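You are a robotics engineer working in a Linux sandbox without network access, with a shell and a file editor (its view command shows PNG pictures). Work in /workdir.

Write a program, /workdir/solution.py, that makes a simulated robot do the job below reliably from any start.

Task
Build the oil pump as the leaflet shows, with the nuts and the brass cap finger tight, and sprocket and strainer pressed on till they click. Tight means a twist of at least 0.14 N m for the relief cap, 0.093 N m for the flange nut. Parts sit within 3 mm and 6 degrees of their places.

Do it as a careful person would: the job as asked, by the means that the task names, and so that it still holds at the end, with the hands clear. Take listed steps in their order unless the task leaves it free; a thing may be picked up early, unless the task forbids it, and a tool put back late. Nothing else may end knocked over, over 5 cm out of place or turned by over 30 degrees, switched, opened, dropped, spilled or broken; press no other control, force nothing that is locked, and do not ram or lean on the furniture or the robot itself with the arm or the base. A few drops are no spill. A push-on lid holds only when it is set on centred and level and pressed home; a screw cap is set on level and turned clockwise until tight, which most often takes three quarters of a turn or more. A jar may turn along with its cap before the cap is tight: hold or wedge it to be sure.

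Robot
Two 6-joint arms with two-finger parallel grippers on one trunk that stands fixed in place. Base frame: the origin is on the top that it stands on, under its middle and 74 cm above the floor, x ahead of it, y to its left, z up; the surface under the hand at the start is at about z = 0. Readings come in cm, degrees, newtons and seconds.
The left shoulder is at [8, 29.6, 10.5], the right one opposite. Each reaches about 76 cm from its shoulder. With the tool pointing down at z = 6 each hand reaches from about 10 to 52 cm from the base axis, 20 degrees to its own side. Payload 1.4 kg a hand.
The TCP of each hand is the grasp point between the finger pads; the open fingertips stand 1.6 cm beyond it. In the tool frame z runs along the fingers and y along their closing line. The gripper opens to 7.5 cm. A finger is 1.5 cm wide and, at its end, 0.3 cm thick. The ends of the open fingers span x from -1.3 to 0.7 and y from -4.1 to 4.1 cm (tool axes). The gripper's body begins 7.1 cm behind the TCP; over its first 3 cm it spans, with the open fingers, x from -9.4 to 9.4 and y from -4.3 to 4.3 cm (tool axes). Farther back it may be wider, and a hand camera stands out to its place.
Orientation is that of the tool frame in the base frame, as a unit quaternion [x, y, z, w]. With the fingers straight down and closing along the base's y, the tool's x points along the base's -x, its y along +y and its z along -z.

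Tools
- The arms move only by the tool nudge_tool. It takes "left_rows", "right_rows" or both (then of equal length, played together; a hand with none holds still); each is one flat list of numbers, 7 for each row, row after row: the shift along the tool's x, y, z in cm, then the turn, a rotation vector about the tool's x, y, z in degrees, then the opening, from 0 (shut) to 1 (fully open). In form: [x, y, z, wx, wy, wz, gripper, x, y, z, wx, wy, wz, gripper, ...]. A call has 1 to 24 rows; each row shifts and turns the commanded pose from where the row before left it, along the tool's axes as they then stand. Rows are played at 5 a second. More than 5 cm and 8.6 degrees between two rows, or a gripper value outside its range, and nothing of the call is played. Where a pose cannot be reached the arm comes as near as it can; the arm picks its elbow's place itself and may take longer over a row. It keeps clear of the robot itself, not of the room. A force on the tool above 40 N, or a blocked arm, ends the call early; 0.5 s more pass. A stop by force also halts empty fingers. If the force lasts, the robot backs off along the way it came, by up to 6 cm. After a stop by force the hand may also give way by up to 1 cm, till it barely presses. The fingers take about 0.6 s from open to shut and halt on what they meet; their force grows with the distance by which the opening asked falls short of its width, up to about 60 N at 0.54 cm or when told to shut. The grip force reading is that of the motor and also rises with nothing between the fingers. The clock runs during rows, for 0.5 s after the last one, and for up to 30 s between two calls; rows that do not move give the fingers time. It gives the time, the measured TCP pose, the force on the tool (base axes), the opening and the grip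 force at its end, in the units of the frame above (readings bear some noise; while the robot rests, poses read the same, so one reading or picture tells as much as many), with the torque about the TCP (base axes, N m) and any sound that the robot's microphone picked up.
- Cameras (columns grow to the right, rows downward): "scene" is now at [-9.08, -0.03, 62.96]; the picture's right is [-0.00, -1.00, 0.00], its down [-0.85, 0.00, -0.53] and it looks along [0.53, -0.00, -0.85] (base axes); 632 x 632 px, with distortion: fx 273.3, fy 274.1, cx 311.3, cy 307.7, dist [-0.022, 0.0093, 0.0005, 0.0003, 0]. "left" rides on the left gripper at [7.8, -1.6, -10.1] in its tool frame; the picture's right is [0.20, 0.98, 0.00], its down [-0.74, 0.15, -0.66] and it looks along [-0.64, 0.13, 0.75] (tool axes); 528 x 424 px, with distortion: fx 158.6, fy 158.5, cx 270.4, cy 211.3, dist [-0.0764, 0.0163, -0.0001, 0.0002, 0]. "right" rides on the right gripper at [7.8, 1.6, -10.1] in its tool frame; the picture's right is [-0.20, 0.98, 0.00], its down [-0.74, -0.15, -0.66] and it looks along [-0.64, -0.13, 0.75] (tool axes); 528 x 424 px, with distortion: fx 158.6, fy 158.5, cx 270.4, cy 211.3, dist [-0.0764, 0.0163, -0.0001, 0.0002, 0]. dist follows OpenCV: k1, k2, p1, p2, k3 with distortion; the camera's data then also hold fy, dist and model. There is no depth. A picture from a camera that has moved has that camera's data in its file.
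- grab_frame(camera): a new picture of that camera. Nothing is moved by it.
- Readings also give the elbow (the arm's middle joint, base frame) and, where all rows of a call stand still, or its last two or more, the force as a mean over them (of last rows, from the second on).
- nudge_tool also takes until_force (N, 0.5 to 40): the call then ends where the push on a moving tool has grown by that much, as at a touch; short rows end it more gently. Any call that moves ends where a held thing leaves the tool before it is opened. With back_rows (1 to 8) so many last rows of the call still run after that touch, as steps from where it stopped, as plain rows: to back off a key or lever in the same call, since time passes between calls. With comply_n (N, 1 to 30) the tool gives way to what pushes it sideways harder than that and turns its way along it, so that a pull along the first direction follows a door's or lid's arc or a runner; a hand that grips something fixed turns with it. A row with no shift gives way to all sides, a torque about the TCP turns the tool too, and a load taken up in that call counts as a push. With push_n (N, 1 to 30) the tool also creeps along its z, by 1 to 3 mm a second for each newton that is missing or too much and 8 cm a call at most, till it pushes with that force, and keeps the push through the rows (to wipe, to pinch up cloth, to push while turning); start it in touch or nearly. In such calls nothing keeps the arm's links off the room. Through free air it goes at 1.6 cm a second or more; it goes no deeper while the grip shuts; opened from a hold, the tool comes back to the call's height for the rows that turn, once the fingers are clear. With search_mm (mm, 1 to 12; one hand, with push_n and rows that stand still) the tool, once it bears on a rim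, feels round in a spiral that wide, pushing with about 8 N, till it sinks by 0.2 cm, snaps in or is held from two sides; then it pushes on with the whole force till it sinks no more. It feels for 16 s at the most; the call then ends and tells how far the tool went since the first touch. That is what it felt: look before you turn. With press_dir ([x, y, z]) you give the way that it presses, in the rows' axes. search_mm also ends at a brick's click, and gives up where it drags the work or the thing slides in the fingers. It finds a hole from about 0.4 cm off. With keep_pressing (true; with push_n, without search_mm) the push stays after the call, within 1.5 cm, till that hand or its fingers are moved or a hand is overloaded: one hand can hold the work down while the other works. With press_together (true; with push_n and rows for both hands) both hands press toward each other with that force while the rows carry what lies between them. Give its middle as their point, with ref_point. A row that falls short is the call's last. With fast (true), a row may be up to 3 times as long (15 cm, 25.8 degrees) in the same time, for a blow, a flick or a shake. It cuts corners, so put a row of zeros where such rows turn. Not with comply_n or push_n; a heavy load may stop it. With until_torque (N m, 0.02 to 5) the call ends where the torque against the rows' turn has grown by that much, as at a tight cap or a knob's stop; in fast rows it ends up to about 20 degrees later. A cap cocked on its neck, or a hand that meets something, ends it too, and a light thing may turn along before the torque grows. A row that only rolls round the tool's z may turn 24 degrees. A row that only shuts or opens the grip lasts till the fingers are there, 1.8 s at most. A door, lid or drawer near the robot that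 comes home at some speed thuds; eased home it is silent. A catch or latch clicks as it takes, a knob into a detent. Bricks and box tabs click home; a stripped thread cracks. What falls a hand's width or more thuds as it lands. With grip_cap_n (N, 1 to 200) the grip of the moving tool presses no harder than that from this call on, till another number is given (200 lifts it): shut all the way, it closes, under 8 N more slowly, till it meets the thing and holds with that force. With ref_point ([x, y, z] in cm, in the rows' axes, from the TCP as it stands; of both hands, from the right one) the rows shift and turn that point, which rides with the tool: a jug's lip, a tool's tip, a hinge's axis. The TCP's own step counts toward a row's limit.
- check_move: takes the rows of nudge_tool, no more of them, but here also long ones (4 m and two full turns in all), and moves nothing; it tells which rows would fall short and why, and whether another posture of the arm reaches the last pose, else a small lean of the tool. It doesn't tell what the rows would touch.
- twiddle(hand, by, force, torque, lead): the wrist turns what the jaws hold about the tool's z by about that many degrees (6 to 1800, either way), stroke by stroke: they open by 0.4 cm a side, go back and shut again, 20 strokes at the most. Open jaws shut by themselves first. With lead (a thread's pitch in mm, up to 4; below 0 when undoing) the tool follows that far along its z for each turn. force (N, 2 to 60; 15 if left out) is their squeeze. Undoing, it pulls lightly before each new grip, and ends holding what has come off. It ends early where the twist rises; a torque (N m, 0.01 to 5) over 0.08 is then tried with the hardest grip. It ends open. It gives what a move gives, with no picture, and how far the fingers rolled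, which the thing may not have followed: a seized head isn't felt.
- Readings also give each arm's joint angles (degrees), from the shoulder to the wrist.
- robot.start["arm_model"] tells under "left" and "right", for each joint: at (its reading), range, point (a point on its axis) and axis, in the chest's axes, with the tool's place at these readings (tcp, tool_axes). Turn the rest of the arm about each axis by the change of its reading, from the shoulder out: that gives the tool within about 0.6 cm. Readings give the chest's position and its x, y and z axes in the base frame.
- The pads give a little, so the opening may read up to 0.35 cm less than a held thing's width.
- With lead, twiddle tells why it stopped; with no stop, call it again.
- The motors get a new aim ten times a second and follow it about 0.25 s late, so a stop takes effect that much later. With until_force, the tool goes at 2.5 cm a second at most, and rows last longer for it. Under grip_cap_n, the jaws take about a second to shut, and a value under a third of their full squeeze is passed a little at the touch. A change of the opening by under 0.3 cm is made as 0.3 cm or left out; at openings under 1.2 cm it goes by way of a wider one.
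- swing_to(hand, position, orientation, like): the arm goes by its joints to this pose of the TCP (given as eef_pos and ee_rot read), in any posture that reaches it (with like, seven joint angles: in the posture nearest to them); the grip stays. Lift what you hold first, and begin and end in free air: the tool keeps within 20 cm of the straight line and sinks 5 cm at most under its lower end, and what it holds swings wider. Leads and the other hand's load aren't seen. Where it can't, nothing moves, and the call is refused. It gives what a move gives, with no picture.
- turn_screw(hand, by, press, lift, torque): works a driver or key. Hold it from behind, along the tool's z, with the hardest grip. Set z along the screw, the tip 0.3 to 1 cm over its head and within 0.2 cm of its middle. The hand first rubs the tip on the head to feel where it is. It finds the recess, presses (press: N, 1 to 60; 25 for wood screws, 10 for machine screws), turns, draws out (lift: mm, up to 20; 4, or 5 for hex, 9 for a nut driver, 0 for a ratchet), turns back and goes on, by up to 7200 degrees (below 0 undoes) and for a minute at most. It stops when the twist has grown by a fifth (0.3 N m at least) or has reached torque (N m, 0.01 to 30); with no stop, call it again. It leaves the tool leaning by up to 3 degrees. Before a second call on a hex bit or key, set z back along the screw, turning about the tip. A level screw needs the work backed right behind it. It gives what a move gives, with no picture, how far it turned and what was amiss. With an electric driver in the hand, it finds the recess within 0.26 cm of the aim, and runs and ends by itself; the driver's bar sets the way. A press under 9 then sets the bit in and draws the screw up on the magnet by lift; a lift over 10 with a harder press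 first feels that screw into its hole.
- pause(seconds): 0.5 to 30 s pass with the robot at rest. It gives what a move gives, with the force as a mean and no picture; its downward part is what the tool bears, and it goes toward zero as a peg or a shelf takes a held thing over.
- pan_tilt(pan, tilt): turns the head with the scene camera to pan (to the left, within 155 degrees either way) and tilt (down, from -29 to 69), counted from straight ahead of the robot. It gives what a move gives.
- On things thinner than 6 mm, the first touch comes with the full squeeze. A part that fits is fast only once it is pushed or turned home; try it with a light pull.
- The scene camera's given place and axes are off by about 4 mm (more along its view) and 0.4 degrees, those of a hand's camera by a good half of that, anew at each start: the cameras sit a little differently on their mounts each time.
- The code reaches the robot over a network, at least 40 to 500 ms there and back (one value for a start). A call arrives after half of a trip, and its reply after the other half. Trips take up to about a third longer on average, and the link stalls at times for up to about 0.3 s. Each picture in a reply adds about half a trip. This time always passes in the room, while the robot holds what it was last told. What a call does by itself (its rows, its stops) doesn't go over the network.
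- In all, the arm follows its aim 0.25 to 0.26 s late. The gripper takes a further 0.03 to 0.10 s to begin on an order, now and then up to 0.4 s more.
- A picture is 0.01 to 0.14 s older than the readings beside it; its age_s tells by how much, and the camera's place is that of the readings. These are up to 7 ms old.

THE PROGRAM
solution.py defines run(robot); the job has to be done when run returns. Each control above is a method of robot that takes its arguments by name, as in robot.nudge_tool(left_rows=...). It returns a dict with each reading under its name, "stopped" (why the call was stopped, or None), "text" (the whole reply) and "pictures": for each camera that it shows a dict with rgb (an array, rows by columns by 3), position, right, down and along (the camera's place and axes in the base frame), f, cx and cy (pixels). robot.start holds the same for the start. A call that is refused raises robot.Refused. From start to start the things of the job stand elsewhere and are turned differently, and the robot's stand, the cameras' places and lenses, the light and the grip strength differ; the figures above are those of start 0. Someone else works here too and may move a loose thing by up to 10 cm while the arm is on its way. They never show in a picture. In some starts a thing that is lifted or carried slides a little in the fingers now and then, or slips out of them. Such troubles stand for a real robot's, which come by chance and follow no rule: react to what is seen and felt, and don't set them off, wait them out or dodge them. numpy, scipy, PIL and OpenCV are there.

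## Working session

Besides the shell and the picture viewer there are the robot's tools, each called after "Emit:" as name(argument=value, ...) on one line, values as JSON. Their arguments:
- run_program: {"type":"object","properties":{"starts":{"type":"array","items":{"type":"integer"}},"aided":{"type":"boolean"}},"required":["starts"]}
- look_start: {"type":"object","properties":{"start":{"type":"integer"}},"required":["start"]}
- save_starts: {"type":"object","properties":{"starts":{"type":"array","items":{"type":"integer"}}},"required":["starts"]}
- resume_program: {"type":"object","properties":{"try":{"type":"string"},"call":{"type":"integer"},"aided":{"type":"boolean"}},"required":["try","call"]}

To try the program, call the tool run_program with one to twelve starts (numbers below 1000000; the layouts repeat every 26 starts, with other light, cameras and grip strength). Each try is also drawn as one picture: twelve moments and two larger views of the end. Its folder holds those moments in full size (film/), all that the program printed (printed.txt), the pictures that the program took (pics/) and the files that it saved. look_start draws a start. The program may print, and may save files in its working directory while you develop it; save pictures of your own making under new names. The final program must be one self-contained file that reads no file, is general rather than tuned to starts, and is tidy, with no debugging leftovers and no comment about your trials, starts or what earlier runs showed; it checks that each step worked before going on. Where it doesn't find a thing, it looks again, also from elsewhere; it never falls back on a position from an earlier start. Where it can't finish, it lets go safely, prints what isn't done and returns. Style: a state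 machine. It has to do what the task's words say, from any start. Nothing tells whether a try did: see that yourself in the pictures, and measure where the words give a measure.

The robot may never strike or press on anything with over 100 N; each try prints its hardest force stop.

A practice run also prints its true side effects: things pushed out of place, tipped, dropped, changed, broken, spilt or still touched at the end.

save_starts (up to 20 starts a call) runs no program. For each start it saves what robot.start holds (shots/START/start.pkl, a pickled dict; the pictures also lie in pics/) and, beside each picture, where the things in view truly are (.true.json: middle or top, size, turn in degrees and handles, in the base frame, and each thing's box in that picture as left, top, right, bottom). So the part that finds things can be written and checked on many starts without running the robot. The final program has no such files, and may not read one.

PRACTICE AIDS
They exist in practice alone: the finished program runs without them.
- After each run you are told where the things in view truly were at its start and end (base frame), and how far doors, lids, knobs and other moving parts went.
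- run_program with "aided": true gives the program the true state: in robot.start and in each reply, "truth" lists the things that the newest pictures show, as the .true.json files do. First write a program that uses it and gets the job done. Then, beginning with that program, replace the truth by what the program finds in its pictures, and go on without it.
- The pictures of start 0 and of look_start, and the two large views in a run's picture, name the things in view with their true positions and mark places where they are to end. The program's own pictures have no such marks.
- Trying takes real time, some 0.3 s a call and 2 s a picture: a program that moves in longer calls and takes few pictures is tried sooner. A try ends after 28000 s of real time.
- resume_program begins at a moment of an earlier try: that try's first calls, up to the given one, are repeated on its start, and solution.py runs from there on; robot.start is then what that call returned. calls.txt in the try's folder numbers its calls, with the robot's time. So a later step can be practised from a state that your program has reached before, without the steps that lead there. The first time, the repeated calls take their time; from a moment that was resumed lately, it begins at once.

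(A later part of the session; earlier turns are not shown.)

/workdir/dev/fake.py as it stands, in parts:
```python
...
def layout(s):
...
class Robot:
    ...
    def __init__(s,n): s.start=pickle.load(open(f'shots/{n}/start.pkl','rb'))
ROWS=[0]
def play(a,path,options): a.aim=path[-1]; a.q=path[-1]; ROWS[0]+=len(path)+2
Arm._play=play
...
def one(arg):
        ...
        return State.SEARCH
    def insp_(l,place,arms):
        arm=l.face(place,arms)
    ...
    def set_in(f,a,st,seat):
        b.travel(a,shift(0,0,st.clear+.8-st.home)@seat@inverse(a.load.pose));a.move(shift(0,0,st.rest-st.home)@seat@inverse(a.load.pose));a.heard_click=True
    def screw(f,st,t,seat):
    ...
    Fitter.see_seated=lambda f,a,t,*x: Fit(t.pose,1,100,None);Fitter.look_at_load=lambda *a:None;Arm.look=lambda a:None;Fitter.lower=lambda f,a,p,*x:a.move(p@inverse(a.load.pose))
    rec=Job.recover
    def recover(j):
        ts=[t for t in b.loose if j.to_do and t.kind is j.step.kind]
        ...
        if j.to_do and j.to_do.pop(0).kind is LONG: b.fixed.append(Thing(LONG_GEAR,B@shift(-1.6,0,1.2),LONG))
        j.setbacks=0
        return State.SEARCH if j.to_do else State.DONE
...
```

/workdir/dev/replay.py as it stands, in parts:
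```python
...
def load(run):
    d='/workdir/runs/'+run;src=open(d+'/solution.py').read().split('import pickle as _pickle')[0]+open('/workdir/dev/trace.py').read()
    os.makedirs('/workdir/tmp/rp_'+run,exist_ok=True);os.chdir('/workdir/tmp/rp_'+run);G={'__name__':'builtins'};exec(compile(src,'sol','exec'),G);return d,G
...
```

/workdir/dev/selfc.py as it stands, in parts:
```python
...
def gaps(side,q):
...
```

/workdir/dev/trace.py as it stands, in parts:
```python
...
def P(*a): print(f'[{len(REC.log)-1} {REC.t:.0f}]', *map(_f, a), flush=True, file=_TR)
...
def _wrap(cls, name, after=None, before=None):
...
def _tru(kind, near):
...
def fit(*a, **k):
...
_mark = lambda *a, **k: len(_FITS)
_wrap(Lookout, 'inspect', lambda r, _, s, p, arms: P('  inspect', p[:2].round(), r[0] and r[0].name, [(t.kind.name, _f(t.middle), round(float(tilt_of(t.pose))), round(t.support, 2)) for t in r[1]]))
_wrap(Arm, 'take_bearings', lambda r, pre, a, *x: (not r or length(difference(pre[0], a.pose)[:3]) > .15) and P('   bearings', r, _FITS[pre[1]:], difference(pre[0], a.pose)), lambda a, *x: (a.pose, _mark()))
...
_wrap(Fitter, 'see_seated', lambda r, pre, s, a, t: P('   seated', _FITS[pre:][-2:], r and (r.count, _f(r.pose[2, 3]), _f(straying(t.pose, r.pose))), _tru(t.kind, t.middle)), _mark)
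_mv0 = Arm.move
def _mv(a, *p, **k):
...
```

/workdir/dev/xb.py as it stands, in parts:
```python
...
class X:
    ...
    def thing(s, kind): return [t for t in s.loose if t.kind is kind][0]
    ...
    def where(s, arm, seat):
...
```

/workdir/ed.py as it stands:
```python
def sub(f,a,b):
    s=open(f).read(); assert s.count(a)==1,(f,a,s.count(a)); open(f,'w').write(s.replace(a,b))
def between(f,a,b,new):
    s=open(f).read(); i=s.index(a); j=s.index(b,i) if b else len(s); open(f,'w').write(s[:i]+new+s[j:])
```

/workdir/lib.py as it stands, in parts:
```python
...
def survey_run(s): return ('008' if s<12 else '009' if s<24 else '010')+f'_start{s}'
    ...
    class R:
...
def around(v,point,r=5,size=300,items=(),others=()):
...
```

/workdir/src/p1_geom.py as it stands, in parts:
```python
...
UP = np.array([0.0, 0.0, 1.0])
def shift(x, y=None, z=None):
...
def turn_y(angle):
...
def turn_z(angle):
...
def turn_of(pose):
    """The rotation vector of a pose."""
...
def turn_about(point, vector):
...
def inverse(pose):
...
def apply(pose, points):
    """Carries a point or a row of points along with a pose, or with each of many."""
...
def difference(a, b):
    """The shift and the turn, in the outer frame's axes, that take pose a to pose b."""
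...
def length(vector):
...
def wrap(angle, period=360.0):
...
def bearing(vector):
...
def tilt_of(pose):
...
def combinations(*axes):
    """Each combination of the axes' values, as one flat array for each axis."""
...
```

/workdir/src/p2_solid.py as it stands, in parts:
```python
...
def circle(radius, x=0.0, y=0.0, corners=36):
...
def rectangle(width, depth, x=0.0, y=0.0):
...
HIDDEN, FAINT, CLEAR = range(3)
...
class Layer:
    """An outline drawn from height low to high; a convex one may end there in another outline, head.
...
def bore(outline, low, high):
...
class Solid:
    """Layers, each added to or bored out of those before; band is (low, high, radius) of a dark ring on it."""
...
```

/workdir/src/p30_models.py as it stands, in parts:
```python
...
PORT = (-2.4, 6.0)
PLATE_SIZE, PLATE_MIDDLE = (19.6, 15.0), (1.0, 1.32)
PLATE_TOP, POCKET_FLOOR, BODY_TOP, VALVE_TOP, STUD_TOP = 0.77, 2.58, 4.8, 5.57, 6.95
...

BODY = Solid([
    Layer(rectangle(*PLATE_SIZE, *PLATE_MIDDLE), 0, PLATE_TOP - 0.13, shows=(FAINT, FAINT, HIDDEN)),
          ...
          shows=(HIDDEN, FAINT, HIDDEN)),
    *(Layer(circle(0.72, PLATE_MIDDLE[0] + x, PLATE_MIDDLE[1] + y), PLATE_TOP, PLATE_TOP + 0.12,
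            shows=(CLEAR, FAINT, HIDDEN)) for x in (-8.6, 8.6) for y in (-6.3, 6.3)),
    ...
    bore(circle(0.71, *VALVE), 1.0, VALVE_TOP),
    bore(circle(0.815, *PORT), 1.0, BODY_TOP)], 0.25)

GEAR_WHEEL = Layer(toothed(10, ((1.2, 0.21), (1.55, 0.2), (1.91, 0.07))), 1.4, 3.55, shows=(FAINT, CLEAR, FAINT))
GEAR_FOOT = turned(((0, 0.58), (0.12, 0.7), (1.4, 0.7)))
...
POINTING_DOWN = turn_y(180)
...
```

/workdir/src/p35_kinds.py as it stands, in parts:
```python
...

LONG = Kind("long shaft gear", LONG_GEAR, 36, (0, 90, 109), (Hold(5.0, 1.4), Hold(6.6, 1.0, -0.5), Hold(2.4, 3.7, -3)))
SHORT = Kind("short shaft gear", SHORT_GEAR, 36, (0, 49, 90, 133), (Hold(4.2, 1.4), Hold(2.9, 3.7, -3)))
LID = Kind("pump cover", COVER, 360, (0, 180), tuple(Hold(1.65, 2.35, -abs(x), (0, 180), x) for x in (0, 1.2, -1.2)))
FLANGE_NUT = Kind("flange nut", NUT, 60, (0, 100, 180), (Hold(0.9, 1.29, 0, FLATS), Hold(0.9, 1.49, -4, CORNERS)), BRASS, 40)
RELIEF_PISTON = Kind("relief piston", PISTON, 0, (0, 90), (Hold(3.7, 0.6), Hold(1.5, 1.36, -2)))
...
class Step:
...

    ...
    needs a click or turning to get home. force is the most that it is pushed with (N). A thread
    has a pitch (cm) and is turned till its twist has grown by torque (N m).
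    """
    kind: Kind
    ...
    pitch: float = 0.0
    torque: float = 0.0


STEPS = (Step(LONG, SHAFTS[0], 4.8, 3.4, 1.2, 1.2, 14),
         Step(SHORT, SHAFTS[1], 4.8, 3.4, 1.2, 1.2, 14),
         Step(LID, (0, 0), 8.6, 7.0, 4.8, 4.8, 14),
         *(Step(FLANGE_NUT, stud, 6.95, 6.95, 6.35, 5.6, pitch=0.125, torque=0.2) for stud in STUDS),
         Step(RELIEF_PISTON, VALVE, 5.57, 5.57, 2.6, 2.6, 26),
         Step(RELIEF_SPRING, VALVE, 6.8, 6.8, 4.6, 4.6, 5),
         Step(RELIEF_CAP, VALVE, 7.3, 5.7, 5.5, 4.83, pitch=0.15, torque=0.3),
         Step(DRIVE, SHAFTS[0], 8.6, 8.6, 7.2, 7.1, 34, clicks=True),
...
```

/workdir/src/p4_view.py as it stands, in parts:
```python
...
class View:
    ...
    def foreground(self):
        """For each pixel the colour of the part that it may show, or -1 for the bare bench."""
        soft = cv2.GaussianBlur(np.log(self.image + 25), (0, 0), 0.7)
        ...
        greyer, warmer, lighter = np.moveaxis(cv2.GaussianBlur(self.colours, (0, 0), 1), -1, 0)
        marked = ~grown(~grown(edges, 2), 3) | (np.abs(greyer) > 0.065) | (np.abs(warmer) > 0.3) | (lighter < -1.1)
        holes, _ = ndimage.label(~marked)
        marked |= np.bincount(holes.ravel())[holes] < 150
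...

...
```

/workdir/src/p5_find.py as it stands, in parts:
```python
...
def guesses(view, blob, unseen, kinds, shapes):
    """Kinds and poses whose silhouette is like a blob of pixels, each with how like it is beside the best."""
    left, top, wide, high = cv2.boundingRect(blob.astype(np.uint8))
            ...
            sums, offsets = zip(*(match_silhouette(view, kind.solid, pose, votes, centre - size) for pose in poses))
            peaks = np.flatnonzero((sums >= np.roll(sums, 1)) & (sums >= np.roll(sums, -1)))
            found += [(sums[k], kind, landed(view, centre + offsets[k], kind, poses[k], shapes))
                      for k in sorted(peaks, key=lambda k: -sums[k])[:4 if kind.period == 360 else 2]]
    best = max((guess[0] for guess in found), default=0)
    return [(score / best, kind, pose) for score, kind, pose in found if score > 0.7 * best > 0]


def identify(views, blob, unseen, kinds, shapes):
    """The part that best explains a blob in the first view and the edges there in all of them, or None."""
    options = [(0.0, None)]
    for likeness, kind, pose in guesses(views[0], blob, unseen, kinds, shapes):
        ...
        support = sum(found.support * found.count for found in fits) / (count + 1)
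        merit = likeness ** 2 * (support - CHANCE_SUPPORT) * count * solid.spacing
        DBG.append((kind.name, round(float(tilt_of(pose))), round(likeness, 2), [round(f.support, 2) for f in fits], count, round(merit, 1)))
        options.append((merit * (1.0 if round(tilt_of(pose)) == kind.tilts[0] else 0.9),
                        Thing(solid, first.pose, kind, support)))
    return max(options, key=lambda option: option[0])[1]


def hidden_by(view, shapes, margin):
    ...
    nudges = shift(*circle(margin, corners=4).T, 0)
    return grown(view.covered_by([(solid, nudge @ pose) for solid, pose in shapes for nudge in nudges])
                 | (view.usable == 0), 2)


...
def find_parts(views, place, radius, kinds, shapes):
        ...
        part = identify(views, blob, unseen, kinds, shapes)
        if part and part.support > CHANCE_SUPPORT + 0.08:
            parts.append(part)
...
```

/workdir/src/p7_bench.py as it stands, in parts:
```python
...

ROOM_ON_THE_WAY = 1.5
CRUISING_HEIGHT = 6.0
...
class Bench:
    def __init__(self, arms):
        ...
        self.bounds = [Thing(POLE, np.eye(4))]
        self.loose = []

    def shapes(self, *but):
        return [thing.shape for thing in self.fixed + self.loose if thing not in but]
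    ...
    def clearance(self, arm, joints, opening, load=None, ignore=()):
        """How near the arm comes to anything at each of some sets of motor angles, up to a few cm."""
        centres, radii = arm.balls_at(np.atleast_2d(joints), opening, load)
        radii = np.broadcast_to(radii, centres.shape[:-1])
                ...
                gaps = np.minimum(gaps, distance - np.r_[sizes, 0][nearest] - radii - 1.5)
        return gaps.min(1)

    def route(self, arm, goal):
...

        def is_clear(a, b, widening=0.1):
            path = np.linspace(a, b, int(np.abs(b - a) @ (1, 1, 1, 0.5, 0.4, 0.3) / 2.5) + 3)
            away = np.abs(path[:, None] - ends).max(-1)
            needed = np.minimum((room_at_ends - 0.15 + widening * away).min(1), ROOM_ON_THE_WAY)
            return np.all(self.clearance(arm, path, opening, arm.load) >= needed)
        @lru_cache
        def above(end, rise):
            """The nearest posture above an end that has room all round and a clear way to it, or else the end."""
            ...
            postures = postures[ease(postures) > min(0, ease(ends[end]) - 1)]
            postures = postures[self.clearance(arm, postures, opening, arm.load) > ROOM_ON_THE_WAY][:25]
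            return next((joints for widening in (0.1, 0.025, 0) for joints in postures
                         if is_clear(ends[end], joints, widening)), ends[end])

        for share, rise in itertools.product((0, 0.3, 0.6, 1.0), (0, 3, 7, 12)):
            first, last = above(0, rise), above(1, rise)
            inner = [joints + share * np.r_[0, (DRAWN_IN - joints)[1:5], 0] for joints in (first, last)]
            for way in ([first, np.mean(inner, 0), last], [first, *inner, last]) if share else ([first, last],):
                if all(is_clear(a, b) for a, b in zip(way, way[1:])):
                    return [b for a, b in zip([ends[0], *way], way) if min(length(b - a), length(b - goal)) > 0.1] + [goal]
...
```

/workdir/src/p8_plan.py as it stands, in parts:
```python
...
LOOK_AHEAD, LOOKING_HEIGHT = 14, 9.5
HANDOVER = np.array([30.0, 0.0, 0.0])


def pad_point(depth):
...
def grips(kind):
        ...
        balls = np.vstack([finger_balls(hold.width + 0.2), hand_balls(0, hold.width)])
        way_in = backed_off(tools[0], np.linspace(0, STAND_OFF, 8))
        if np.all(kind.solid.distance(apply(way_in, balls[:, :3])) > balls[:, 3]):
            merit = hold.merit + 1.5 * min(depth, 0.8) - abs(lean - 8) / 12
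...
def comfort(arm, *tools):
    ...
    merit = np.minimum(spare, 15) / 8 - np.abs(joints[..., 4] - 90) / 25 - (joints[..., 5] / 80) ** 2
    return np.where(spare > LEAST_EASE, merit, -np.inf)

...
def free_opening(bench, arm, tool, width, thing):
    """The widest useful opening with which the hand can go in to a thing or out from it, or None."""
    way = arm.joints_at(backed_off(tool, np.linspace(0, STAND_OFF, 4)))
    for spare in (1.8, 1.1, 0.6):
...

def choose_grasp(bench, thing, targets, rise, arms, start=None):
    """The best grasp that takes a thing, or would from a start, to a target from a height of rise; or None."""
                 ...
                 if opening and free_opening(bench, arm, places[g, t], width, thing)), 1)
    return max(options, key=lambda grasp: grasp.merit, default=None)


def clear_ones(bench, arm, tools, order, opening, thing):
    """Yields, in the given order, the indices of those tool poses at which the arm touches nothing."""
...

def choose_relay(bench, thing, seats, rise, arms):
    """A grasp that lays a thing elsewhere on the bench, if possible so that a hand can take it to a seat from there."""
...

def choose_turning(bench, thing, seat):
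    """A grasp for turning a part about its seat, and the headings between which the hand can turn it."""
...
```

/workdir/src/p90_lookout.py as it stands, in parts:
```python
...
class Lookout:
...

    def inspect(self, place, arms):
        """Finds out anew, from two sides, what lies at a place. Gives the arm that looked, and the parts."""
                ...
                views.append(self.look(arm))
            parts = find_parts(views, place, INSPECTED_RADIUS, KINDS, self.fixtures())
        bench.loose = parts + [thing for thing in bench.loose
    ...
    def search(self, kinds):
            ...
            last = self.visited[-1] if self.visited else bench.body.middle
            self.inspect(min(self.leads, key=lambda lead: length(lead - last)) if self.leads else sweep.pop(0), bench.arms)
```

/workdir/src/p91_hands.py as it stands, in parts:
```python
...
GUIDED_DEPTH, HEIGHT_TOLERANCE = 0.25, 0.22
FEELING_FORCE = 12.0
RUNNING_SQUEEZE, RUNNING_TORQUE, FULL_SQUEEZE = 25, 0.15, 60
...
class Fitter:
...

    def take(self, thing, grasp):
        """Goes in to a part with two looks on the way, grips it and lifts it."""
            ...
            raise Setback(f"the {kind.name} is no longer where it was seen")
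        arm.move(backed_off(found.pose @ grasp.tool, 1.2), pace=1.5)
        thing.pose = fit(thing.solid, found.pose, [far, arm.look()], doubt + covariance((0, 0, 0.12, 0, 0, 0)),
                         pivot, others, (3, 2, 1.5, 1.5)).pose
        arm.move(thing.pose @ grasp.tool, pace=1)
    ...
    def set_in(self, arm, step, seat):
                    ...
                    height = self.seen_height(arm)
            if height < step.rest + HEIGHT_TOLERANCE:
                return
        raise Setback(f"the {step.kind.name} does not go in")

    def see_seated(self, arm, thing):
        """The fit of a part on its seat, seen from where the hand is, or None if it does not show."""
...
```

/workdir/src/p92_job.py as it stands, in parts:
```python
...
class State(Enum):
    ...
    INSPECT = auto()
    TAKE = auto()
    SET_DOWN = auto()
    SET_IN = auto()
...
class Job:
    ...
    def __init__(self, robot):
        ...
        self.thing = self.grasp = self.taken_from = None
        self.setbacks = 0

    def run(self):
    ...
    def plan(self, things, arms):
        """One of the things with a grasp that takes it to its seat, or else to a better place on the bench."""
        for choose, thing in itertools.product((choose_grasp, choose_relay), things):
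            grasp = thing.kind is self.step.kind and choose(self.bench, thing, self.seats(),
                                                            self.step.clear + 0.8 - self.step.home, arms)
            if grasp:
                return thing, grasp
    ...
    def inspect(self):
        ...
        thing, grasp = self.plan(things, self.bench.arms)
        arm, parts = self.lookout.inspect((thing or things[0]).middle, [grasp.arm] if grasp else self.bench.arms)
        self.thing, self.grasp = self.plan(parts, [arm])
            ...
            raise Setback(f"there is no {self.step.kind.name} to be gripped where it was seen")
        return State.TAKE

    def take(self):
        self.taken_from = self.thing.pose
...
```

View /workdir/tmp/v.png

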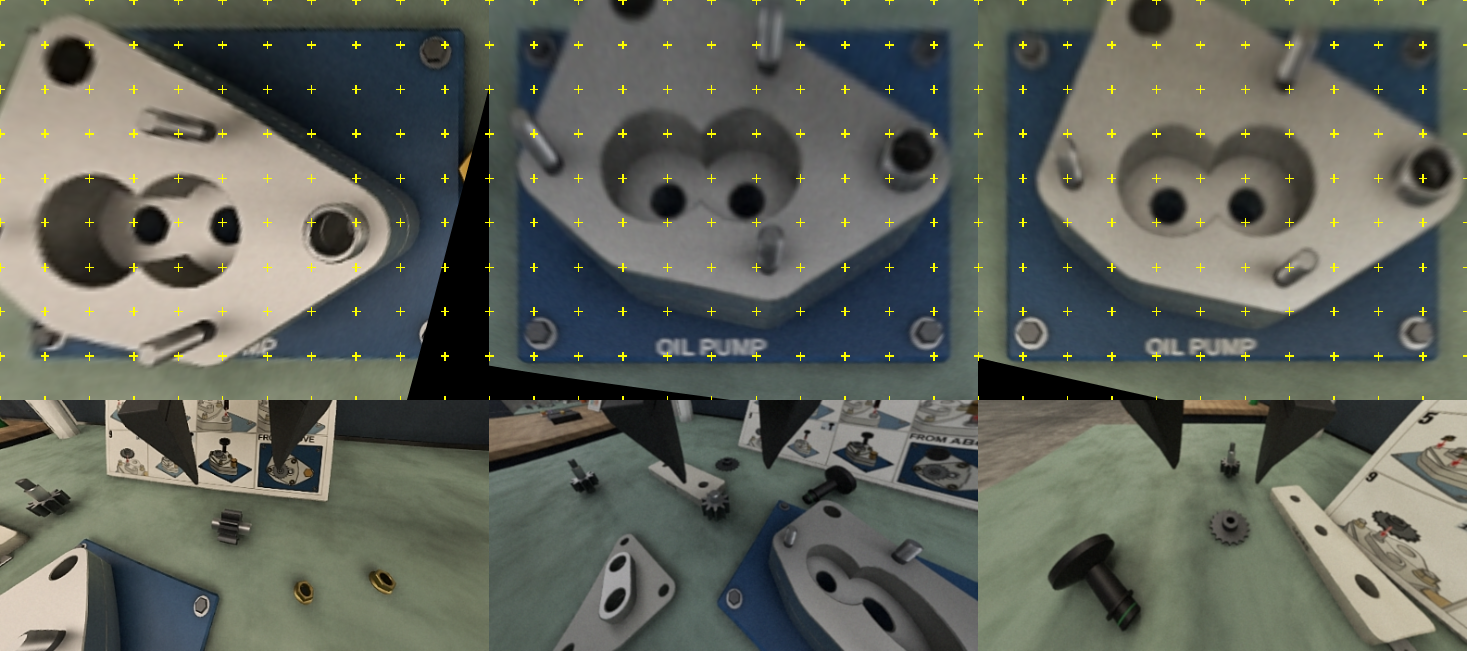

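```bash
cd /workdir; python3 - <<'E'
from ed import *
f='src/p30_models.py'
between(f,'BODY = Solid([','    *(Layer(circle(0.72, PLATE','''PLATE_LAYERS = [
    Layer(rectangle(*PLATE_SIZE, *PLATE_MIDDLE), 0, PLATE_TOP - 0.13, shows=(FAINT, FAINT, HIDDEN)),
    Layer(rectangle(*np.subtract(PLATE_SIZE, 0.15), *PLATE_MIDDLE), PLATE_TOP - 0.13, PLATE_TOP,
          shows=(HIDDEN, FAINT, HIDDEN))]
METAL_LAYERS = [
''')
sub(f,"    bore(circle(0.815, *PORT), 1.0, BODY_TOP)], 0.25)","""    bore(circle(0.815, *PORT), 1.0, BODY_TOP)]
BODY = Solid(PLATE_LAYERS + METAL_LAYERS, 0.25)
BODY_BUT_BLUE = Solid([Layer(rectangle(5.2, 0.8, 0, -5.6), PLATE_TOP - 0.1, PLATE_TOP), *METAL_LAYERS], 5)""")
f='src/p35_kinds.py'
sub(f,"Hold(5.0, 1.4)","Hold(5.3, 1.4)");sub(f,"Hold(4.2, 1.4)","Hold(4.35, 1.4)")
sub(f,"Hold(0.9, 1.29, 0, FLATS), Hold(0.9, 1.49","Hold(0.98, 1.29, 0, FLATS), Hold(0.98, 1.49")
sub(f,"""    has a pitch (cm) and is turned till its twist has grown by torque (N m).
""","""    has a pitch (cm) and is turned till its twist has grown by torque (N m); a part that would
    not stay on by itself gets a first turn before it is let go.
""")
sub(f,"    torque: float = 0.0\n","""    torque: float = 0.0
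    first_turn: float = 0.0

    @property
    def stations(self):
        \"\"\"The poses beside its seat, in the seat's frame, that the part has to be brought to.\"\"\"
        return shift(0, 0, self.clear + 0.8 - self.home), turn_z(-self.first_turn)
""")
sub(f,"7.3, 5.7, 5.5, 4.83, pitch=0.15, torque=0.3)","7.3, 5.7, 5.5, 4.83, pitch=0.15, torque=0.3, first_turn=75)")
f='src/p4_view.py'
sub(f,"""        marked = ~grown(~grown(edges, 2), 3) | (np.abs(greyer) > 0.065) | (np.abs(warmer) > 0.3) | (lighter < -1.1)
""","""        blue = warmer < -0.45
        marked = ~grown(~grown(edges, 2), 3) & ~grown(blue, 3)
        marked |= ~blue & ((np.abs(greyer) > 0.065) | (warmer > 0.3) | (lighter < -1.1))
""")
sub(f,"or -1 for the bare bench.","or -1 for the bare bench or the blue plate.")
f='src/p5_find.py'
sub(f,"""            peaks = np.flatnonzero((sums >= np.roll(sums, 1)) & (sums >= np.roll(sums, -1)))
            found += [(sums[k], kind, landed(view, centre + offsets[k], kind, poses[k], shapes))
                      for k in sorted(peaks, key=lambda k: -sums[k])[:4 if kind.period == 360 else 2]]
    best = max((guess[0] for guess in found), default=0)
    return [(score / best, kind, pose) for score, kind, pose in found if score > 0.7 * best > 0]
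""","""            picked = []
            for k in np.argsort(sums)[::-1]:
                if sums[k] > 0.88 * max(sums) and all(abs(wrap(k - other, len(sums))) > 1 for other in picked):
                    picked.append(k)
            found += [(sums[k] / own.sum(), kind, landed(view, centre + offsets[k], kind, poses[k], shapes))
                      for k in picked[:8]]
    best = max((guess[0] for guess in found), default=0)
    return [guess for guess in found if guess[0] > 0.7 * best > 0]
""")
sub(f,"each with how like it is beside the best.","each with how like it is, up to 1.")
between(f,"        merit = likeness ** 2","    return max(options","""        merit = likeness ** 2 * (support - CHANCE_SUPPORT) * count * solid.spacing
        DBG.append((kind.name, round(float(tilt_of(pose))), round(float(likeness), 2), [round(f.support, 2) for f in fits], count, round(float(merit), 1)))
        if support > 0.45 - 0.2 * likeness:
            options.append((merit * (1.0 if round(tilt_of(pose)) == kind.tilts[0] else 0.9),
                            Thing(solid, first.pose, kind, support)))
""")
sub(f,"options = [(0.0, None)]","options = [(-np.inf, None)]")
sub(f,"        if part and part.support > CHANCE_SUPPORT + 0.08:","        if part:")
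sub(f,"""    return grown(view.covered_by([(solid, nudge @ pose) for solid, pose in shapes for nudge in nudges])
                 | (view.usable == 0), 2)""","""    shapes = [(BODY_BUT_BLUE if solid is BODY else solid, nudge @ pose) for solid, pose in shapes for nudge in nudges]
    return grown(view.covered_by(shapes) | (view.usable == 0), 2)""")
f='src/p7_bench.py'
sub(f,"> ROOM_ON_THE_WAY][:25]","> ROOM_ON_THE_WAY][:60]")
sub(f,"        self.loose = []\n","        self.loose = []\n        self.setbacks = 0\n")
f='src/p8_plan.py'
sub(f,"np.linspace(0, STAND_OFF, 8))\n        if np.all","np.linspace(-0.1, STAND_OFF, 8))\n        if np.all")
sub(f,"HANDOVER = np.array([30.0, 0.0, 0.0])","HANDOVER = np.array([30.0, 0.0, 0.0])\nFINGERTIP = np.array([0.15, 0.0, 1.5])\nSLIDING_WAY = 7.0")
between(f,"def choose_grasp(","def clear_ones",'''def choose_grasp(bench, thing, targets, arms, stations=(), start=None):
    """The best grasp that takes a thing, or would from a start, to a target and the stations by it; or None.

    After setbacks it is less particular about which is the best, so that it does not try the same again.
    """
    tools, widths, merits = grips(thing.kind)
    merits = merits + np.random.default_rng(bench.setbacks).normal(0, min(bench.setbacks / 4, 1), len(merits))
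    options = []
    for arm in arms:
        picks = (thing.pose if start is None else start) @ tools
        taking = merits + comfort(arm, picks, backed_off(picks), shift(0, 0, 2) @ picks)
        for width in np.unique(widths):
            some = np.flatnonzero(np.isfinite(taking) & (widths == width) & (picks[:, 2, 2] < -0.3))
            some = some[bench.clearance(arm, arm.joints_at(picks[some]), width + 0.6, ignore=[thing]) > 0.05]
            places = targets @ tools[some, None]
            further = [targets @ station @ tools[some, None] for station in stations]
            total = taking[some, None] + 1.5 * comfort(arm, places, shift(UP) @ places, backed_off(places), *further)
            order = np.argsort(-total, axis=None)[:np.isfinite(total).sum()]
            options += itertools.islice(
                (Grasp(arm, tools[some[g]], width, opening, targets[t], total[g, t])
                 for g, t in clear_ones(bench, arm, places, order, width + 0.6, thing)
                 for opening in [free_opening(bench, arm, picks[some[g]], width, thing)]
                 if opening and all(free_opening(bench, arm, ends[g, t], width, thing) for ends in (places, *further[1:]))), 1)
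    return max(options, key=lambda grasp: grasp.merit, default=None)


''')
between(f,"def choose_relay(","def choose_turning",'''def choose_relay(bench, thing, seats, arms, stations):
    """A grasp that lays a thing elsewhere on the bench, if possible so that a hand can take it to a seat from there."""
    if not choose_grasp(bench, thing, thing.pose[None], arms):
        return None
    tilt = float(tilt_of(thing.pose))
    spin = turn_y(-tilt) @ turn_z(-bearing(thing.pose[:3, 2])) @ shift(-thing.middle) @ thing.pose
    spots = np.column_stack(combinations(np.arange(14, 55, 3.0), np.arange(-40, 57, 3.0), [0.5]))
    spots = spots[bench.in_workplace(spots) & (bench.room_at(spots, thing) > 4)]
    outline = apply(inverse(thing.pose), thing.balls()[:, :3])
    fallback, tried = None, []
    for spot, rest in itertools.product(sorted(spots, key=lambda spot: length(spot - HANDOVER)), thing.kind.tilts):
        if rest > tilt + 10 or len(tried) > 20 or any(rest == other and length(spot - near) < 8 for near, other in tried):
            continue
        poses = turn_z(np.array(ALL_ROUND)) @ turn_y(rest) @ spin
        poses = shift(*spot[:2], -apply(poses[0], thing.solid.corners)[:, 2].min()) @ poses
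        poses = poses[bench.room_at(apply(poses, outline), thing).min(1) > 2]
        if len(poses) < 4:
            continue
        tried.append((spot, rest))
        for _ in range(8 if rest or thing.kind is LID else 2):
            grasp = choose_grasp(bench, thing, poses, arms) if len(poses) else None
            if grasp is None:
                break
            if choose_grasp(bench, thing, seats, bench.arms, stations, grasp.target):
                return grasp
            change = np.linalg.norm(turn_of(poses @ inverse(grasp.target)), axis=1)
            if fallback is None and length(difference(thing.pose, grasp.target) * (1, 1, 1, 0.2, 0.2, 0.2)) > 12:
                fallback = grasp
            poses = poses[change > 20]
    return fallback


def choose_slide(bench, thing, seats, arms, stations):
    """A touch of the shut fingers' tips on top of a thing that slides it to where a hand can grip it; or None."""
    leans, rolls = combinations(np.arange(0, 71, 10), (0, 90, -90))
    ways = np.c_[circle(SLIDING_WAY, corners=16), np.zeros(16)]
    for way in sorted(ways, key=lambda way: length(thing.middle + way - HANDOVER)):
        slides = shift(np.linspace(0, way, 8))
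        target = slides[-1] @ thing.pose
        room = bench.room_at(apply(slides, thing.balls()[:, :3]), thing).min(1)
        if room.min() < min(room[0], 1) - 0.1 or not choose_grasp(bench, thing, target[None], bench.arms, start=target):
            continue
        options = []
        for arm, hold in itertools.product(arms, thing.kind.holds):
            point = apply(thing.pose, (hold.offset, 0, hold.height))
            near = [z for x, y, z in apply(thing.pose, thing.solid.points) if math.dist((x, y), point[:2]) < 1.2]
            tools = (shift(*point[:2], max(near, default=point[2])) @ turn_z(bearing(point - arm_root(arm.side)))
                     @ turn_y(-leans) @ POINTING_DOWN @ turn_z(rolls) @ shift(-FINGERTIP))
            merits = comfort(arm, tools, shift(0, 0, 2) @ tools, slides[-1] @ tools) - leans / 10 + hold.merit
            options += [Grasp(arm, inverse(thing.pose) @ tool, 0.0, 0.0, target, merit) for tool, merit in zip(tools, merits)
                        if np.isfinite(merit) and bench.clearance(arm, arm.joints_at(slides @ tool), 0, ignore=[thing]).min() > 0.2]
        if options:
            return max(options, key=lambda grasp: grasp.merit)
    return None


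''')
sub(f,"""    return np.where(spare > LEAST_EASE, merit, -np.inf)""","""    merit -= np.maximum(15 - np.linalg.norm(tools[0][..., :2, 3] - arm_root(arm.side)[:2], axis=-1), 0)
    return np.where(spare > LEAST_EASE, merit, -np.inf)""")
f='src/p90_lookout.py'
sub(f,"def inspect(self, place, arms):","def inspect(self, place, arms, kinds):")
sub(f,"INSPECTED_RADIUS, KINDS, self","INSPECTED_RADIUS, [kind for kind in KINDS if kind in kinds], self")
sub(f,"sweep.pop(0), bench.arms)","sweep.pop(0),\n                         bench.arms, kinds)")
f='src/p91_hands.py'
between(f,"    def take(self","        arm.move(backed_off(found.pose",'''    def find_again(self, arm, thing, view):
        """Finds a part anew in a near view; gives the frame and the doubt with which it was looked for."""
        pivot = resting_pivot(*thing.shape)
        doubt = resting_doubt(thing.kind, thing.pose, 0.3, 3) + np.diag(np.diag(arm.doubt_about(pivot)) * (0, 0, 1, 1, 1, 0))
        found = best_fit(thing.solid, [thing.pose], view, doubt, pivot, self.bench.shapes(thing))
        if found.support < 0.6 * thing.support:
            raise Setback(f"the {thing.kind.name} is no longer where it was seen")
        thing.pose = found.pose
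        return pivot, doubt

    def slide(self, thing, touch):
        """Slides a part over the bench under the tips of the shut fingers."""
        arm, way = touch.arm, (touch.target - thing.pose)[:3, 3]
        arm.opening = touch.opening
        self.bench.travel(arm, shift(0, 0, 2) @ thing.pose @ touch.tool)
        arm.move(shift(0, 0, HOVER) @ thing.pose @ touch.tool, pace=1)
        arm.settle(shift(0, 0, HOVER) @ thing.pose @ touch.tool, 0.15, 3)
        for _ in range(3):
            arm.bear_down(FINGERTIP, SLIDING_FORCE)
        arm.move(shift(way) @ arm.goal, pace=0.5)
        thing.pose = touch.target
        arm.relax()
        arm.move(shift(0, 0, 2) @ arm.goal, pace=1)

    def take(self, thing, grasp):
        """Goes in to a part with two looks on the way, grips it and lifts it."""
        arm, kind = grasp.arm, thing.kind
        arm.opening = grasp.opening
        self.bench.travel(arm, backed_off(thing.pose @ grasp.tool))
        far = arm.look()
        pivot, doubt = self.find_again(arm, thing, far)
''')
sub(f,"backed_off(found.pose @ grasp.tool, 1.2)","backed_off(thing.pose @ grasp.tool, 1.2)")
sub(f,"thing.pose = fit(thing.solid, found.pose, [far","thing.pose = fit(*thing.shape, [far")
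sub(f,"pivot, others, (3, 2, 1.5, 1.5)).pose","pivot, self.bench.shapes(thing), (3, 2, 1.5, 1.5)).pose")
sub(f,"FEELING_FORCE = 12.0","FEELING_FORCE, SLIDING_FORCE = 12.0, 3.0")
sub(f,"""            if height < step.rest + HEIGHT_TOLERANCE:
                return
""","""            if height < step.rest + HEIGHT_TOLERANCE and (not step.first_turn or self.start_thread(arm, step)):
                return
""")
sub(f,"    def see_seated(",'''    def start_thread(self, arm, step):
        """Gives the part in the hand its first turn under a light push; tells whether it then stands a light pull."""
        arm.bear_down(arm.load.pose[:3, 3], 6)
        arm.move(*(turn_about(arm.load_pose[:3, 3], -angle * UP) @ arm.goal for angle in np.linspace(0, step.first_turn, 12)))
        arm.relax()
        low = arm.pose
        arm.move(shift(0, 0, 1.4) @ low, pace=0.5)
        held = arm.pose[2, 3] - low[2, 3] < 0.7
        if held:
            arm.move(low, pace=0.5)
        return held

    def see_seated(''')
f='src/p92_job.py'
s=open(f).read().replace("        self.setbacks = 0\n","").replace('self.setbacks','self.bench.setbacks');open(f,'w').write(s)
sub(f,"    TAKE = auto()\n","    SLIDE = auto()\n    TAKE = auto()\n")
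between(f,"        for choose, thing in","            if grasp:","""        for choose, thing in itertools.product((choose_grasp, choose_relay, choose_slide), things):
            grasp = thing.kind is self.step.kind and choose(self.bench, thing, self.seats(), arms, self.step.stations)
""")
sub(f,"[grasp.arm] if grasp else self.bench.arms)","[grasp.arm] if grasp else self.bench.arms,\n                                          [step.kind for step in self.to_do])")
sub(f,"""        return State.TAKE

""","""        return State.TAKE if self.grasp.width else State.SLIDE

    def slide(self):
        self.fitter.slide(self.thing, self.grasp)
        self.bench.setbacks += 1
        return State.SEARCH

""")
f='dev/fake.py'
sub(f,"def insp_(l,place,arms):","def insp_(l,place,arms,kinds=()):")
sub(f,"j.setbacks=0","b.setbacks=0")
sub(f,"    rec=Job.recover\n","""    Arm.bear_down=lambda a,*x: None;Arm.settle=lambda *a,**k:None
    def slide(f,t,g): out.append(f'SLIDE {t.kind.name} {t.middle[:2].round()} by {(g.target-t.pose)[:2,3].round()} q{g.arm.joints_at(t.pose@g.tool).round()}');SLIDE(f,t,g)
    Fitter.slide=slide
    rec=Job.recover
""")
sub(f,"ROWS=[0]\n","ROWS=[0];SLIDE=Fitter.slide\n")
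sub(f,"@seat@inverse(a.load.pose));a.heard_click=True","@seat@inverse(a.load.pose));a.move(shift(0,0,st.rest-st.home)@seat@turn_z(-st.first_turn)@inverse(a.load.pose));a.heard_click=True")
f='dev/trace.py'
sub(f,"s, p, arms: P(","s, p, arms, k: P(")
sub(f,"_mv0 = Arm.move","_wrap(Fitter, 'start_thread', lambda r, pre, s, a, st: P('   thread', r, [(l[2][a.name+'_eef_pos'][2], l[2][a.name+'_contact_force'][2], [t['centre'][2] for t in l[2].get('truth', []) if t['name'] == st.kind.name]) for l in REC.log[pre:]]), lambda *a: len(REC.log))\n_wrap(Fitter, 'slide', lambda r, pre, s, t, g: P('   slid', pre, t.middle, _tru(t.kind, t.middle)), lambda s, t, g: t.middle)\n_mv0 = Arm.move")
E
python3 dev/idf.py 019_start9 84 51 -39 019_start9 131 27 -6 019_start9 366 29 2 019_start9 361 29 2; python3 dev/fake.py 0 0 0 1 7 18 19 23 25 13
```

```text
019_start9 84 [('relief piston', array([ 50.5, -38.4,   2.1]), 0.38)]
    [('relief piston', 0, 0.81, [0.37, 0.39], 253, 1.3), ('relief piston', 90, 0.74, [0.32, 0.2], 293, -0.7)]
019_start9 131 [('long shaft gear', array([ 27.5, -10. ,   3.7]), 0.61), ('flange nut', array([26.7, -3.2,  0.5]), 0.58)]
    [('long shaft gear', 0, 0.85, [0.63, 0.59], 582, 19.6), ('short shaft gear', 0, 0.83, [0.62, 0.59], 551, 17.1), ('short shaft gear', 133, 0.83, [0.43, 0.42], 520, 6.5), ('flange nut', 0, 0.95, [0.56, 0.6], 252, 6.2), ('short shaft gear', 133, 0.82, [0.42, 0.41], 517, 6.0)]
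019_start9 366 [('short shaft gear', array([29.4,  2.2,  1.8]), 0.61)]
    [('short shaft gear', 90, 0.82, [0.62, 0.6], 436, 13.6), ('short shaft gear', 90, 0.81, [0.61, 0.59], 450, 13.2), ('short shaft gear', 90, 0.83, [0.53, 0.52], 547, 12.4), ('short shaft gear', 90, 0.78, [0.52, 0.52], 548, 10.9), ('long shaft gear', 90, 0.72, [0.51, 0.49], 504, 7.8)]
019_start9 361 [('short shaft gear', array([29.3,  1.8,  1.8]), 0.47)]
    [('short shaft gear', 90, 0.84, [0.54, 0.4], 558, 10.1), ('short shaft gear', 90, 0.84, [0.53, 0.49], 442, 9.9), ('long shaft gear', 90, 0.79, [0.46, 0.4], 497, 6.2), ('short shaft gear', 133, 0.87, [0.47, 0.34], 510, 5.6), ('short shaft gear', 133, 0.85, [0.45, 0.38], 421, 5.4)]
0/0 B[38. -5.] n11 30s 340s: !SET_IN: the right arm has no free way | cover [38. 17.] tilt 0 r m-6.9 
1/0 B[48. 15.] n11 35s 339s: screw span 100 lean 15 | screw span 105 lean 15 | SLIDE oil strainer [60. 10.] by [-5. -5.] q[ 24.  54.  46.  49.  92. -86.] | strainer [56.  5.] tilt 76 l m-3.2 RELAY
7/0 B[ 39. -15.] n11 27s 352s: cover [51. 28.] tilt 0 l m3.7 RELAY
18/0 B[39. 39.] n11 37s 316s: right body views [30, 30, 30] | shaft [36. 60.] tilt 90 l m-3.5 RELAY | cover [53. 58.] tilt 0 l m-4.8  | !INSPECT: there is no flange nut  [41. 19.] tilt 0 room -0.1 | strainer [26. 39.] tilt 76 l m-3.4 
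19/0 B[40. 41.] n11 19s 326s: right body views [30, 40, 30] | SLIDE drive sprocket [59. 73.] by [-3. -6.] q[-44.  59.  57.  13.  87.  87.]
23/0 B[ 38. -15.] n11 20s 345s: cover [27. 32.] tilt 0 l m3.6 RELAY
25/0 B[38.  5.] n11 25s 360s: SLIDE pump cover [72.  8.] by [-7.  0.] q[14. 61. 54. 16. 86. 87.] | cover [66.  8.] tilt 0 l m-8.4 
13/0 B[29. 40.] n11 22s 331s: right body views [30, 40, 40]
```

```bash
cd /workdir; cat > tmp/v.py <<'E'
import sys; sys.path.insert(0,'dev')
from fake import *
ims=[]
for s,name,p in ((18,'flange nut',(41,19)),(0,'',(14,24)),(1,'',(60,10)),(25,'',(72,8)),(19,'',(59,73))):
    B,L,tr=layout(s);t=min(tr,key=lambda t:length(np.array(t['centre'][:2])-p));c=np.array(t['centre']);print(s,t['name'],c,apply(inverse(B),c).round(1),bearing(B[:3,0]))
    V=[View(x[1]) for x in views(survey_run(s))]
    V=[v for v in V if 20<v.project(c)[0]<500 and 20<v.project(c)[1]<(250 if v.rgb.shape[0]<500 else 600) and (c-v.eye)@v.pose[:3,2]>0]
    v=min(V,key=lambda v:length(v.eye-c));ims.append(around(v,c,12,310))
save('tmp/v.png',grid(ims,5))
E
python3 - < tmp/v.py;  python3 tmp/r.py 0 0 0
```

```text
18 flange nut [40.9 18.6  0.6] [20.9  2.4  0.6] -90.38513051372338
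0 long shaft gear [14.6 24.   3.7] [-36.9   3.3   3.7] -45.15328861807735
1 oil strainer [60.5  9.9  1.6] [-5.1 12.   1.6] -134.77598282246421
25 pump cover [72.5  7.7  1.1] [-26.4  22.    1.1] -134.8985452537168
19 drive sprocket [59.2 73.4  0.7] [-32.6  19.9   0.7] -89.56468544679338
[ 83.  49.  47.  56. 102.  23.] [14. 24.  7.] (array([-0.4]), (np.float64(0.86), 'ARM_FOOT', 36), 145) [(np.float64(-0.79), 14), (np.float64(-1.05), 10), (np.float64(-1.14), -2), (np.float64(-2.92), -99)]
[40. 12. 96. 42. 87. -4.] [37. -4. 11.] (array([1.67]), (np.float64(1.67), 'BODY', 116), 145) [(np.float64(2.01), 44), (np.float64(2.35), 42), (np.float64(3.0), 37), (np.float64(3.0), 28)]
```

View /workdir/tmp/v.png

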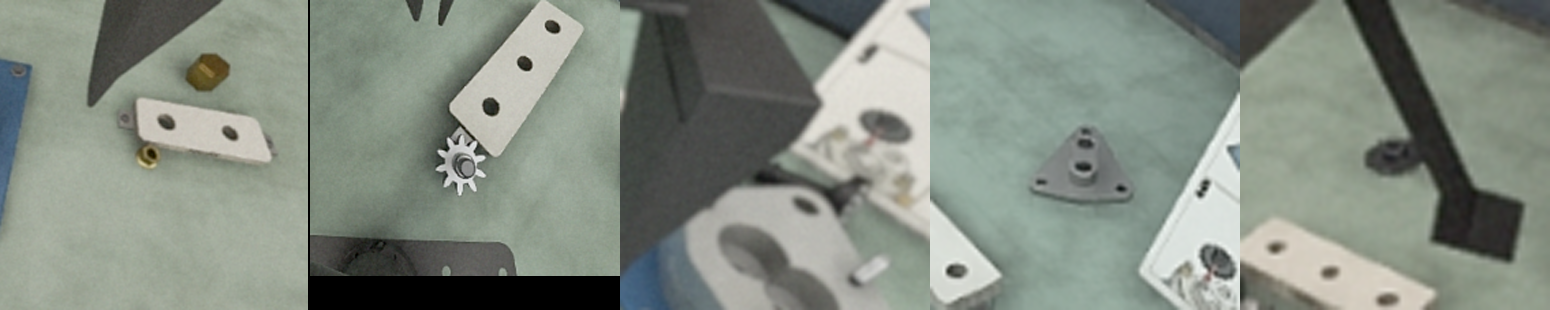

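```bash
cd /workdir; cat > tmp/r2.py <<'E'
import sys; sys.path.insert(0,'/workdir/dev'); sys.path.insert(0,'/workdir')
from fake import *
old=Bench.route
def route(b,a,g):
    try: return old(b,a,g)
    except NoWay:
        op=a.width if a.load else max(a.width,a.opening);q=a.aim
        c,r=a.balls_at(q,op,a.load);o=[x for x in b.arms if x is not a][0];C,R=o.balls_at(PARKED,7.5)
        d=np.linalg.norm(c[:,None]-C,axis=-1)-r[:,None]-R;i,j=np.unravel_index(d.argmin(),d.shape);print(i,c[i].round(),r[i],j,C[j].round(),R[j],d.min())
        T=link_frames(a.side,q)[6];F=shift(T[:3,3])@turn_z(a.side*q[0])
        for out,aside in ((0,-3),(0,-7),(-5,0),(-5,-7),(-9,-7),(-14,-7)):
            p=joints_for(a.side,F@shift(out,aside,4)@inverse(F)@T);print(out,aside,ease(p).round(),b.clearance(a,np.linspace(q,np.nan_to_num(p),8),op,a.load).round(1))
        sys.exit()
Bench.route=route
one((int(sys.argv[3]),int(sys.argv[1]),int(sys.argv[2])))
E
python3 tmp/r2.py 0 0 0
```

```text
12 [13. 26. 27.] 4.0 46 [19. 28. 31.] 2.3 1.0975467139563886
0 -3 -3.0 [-0.4 -1.1 -1.7 -2.3 -2.9 -3.3 -3.6 -3.8]
0 -7 -9.0 [-0.4 -1.7 -2.9 -4.  -4.8 -5.2 -4.1 -3.6]
-5 0 33.0 [-0.4 -0.4 -0.2  0.1  0.5  0.9  1.   0.9]
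-5 -7 31.0 [-0.4 -1.4 -2.  -2.2 -2.  -1.4 -0.5  1.3]
-9 -7 39.0 [-0.4 -1.2 -1.5 -1.1 -0.1  1.3  2.8  3. ]
-14 -7 43.0 [-0.4 -1.1 -0.8  0.5  2.4  3.   3.   3. ]
```

```bash
cd /workdir; python3 - <<'E'
from ed import *
f='src/p7_bench.py'
sub(f,"ROOM_ON_THE_WAY = 1.5","ROOM_ON_THE_WAY, LEAST_ROOM = 1.5, 0.6")
sub(f,"arm.balls_at(np.atleast_2d(joints), opening, load)","arm.balls_at(np.atleast_2d(np.nan_to_num(joints)), opening, load)")
sub(f,"        return gaps.min(1)\n","        return np.where(np.isnan(joints).any(-1), -np.inf, gaps.min(1))\n")
sub(f,"def is_clear(a, b, widening=0.1):","def is_clear(a, b, room, widening=0.1):")
sub(f,".min(1), ROOM_ON_THE_WAY)",".min(1), room)")
sub(f,"def above(end, rise):","def above(end, rise, room):")
sub(f,"> ROOM_ON_THE_WAY][:60]","> room][:40]")
sub(f,"joints, widening)), ends","joints, room, widening)), ends")
sub(f,"""        for share, rise in itertools.product((0, 0.3, 0.6, 1.0), (0, 3, 7, 12)):
            first, last = above(0, rise), above(1, rise)""","""        for room, share, rise in itertools.product((ROOM_ON_THE_WAY, LEAST_ROOM), (0, 0.3, 0.6, 1.0), (0, 3, 7, 12)):
            first, last = above(0, rise, room), above(1, rise, room)""")
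sub(f,"is_clear(a, b) for","is_clear(a, b, room) for")
f='src/p8_plan.py'
sub(f,"    way = arm.joints_at(backed_off(tool, np.linspace(0, STAND_OFF, 4)))","    way = arm.joints_at(np.r_[backed_off(tool, np.linspace(0, STAND_OFF, 4)), [LIFT @ tool]])")
sub(f,"SLIDING_WAY = 7.0","SLIDING_WAY = 7.0\nLIFT = shift(0, 0, 2.0)")
s=open(f).read().replace('shift(0, 0, 2) @','LIFT @').replace('shift(UP) @','LIFT @');open(f,'w').write(s)
f='src/p91_hands.py'
s=open(f).read().replace('shift(0, 0, 2) @','LIFT @');open(f,'w').write(s)
E
python3 dev/fake.py 0 0 0 3; ./mk.sh dev/trace.py
```

```text
0/0 B[38. -5.] n11 22s 348s: cover [38. 17.] tilt 0 r m-6.9 
3/0 B[34. -1.] n11 29s 362s: 
2212 lines
```

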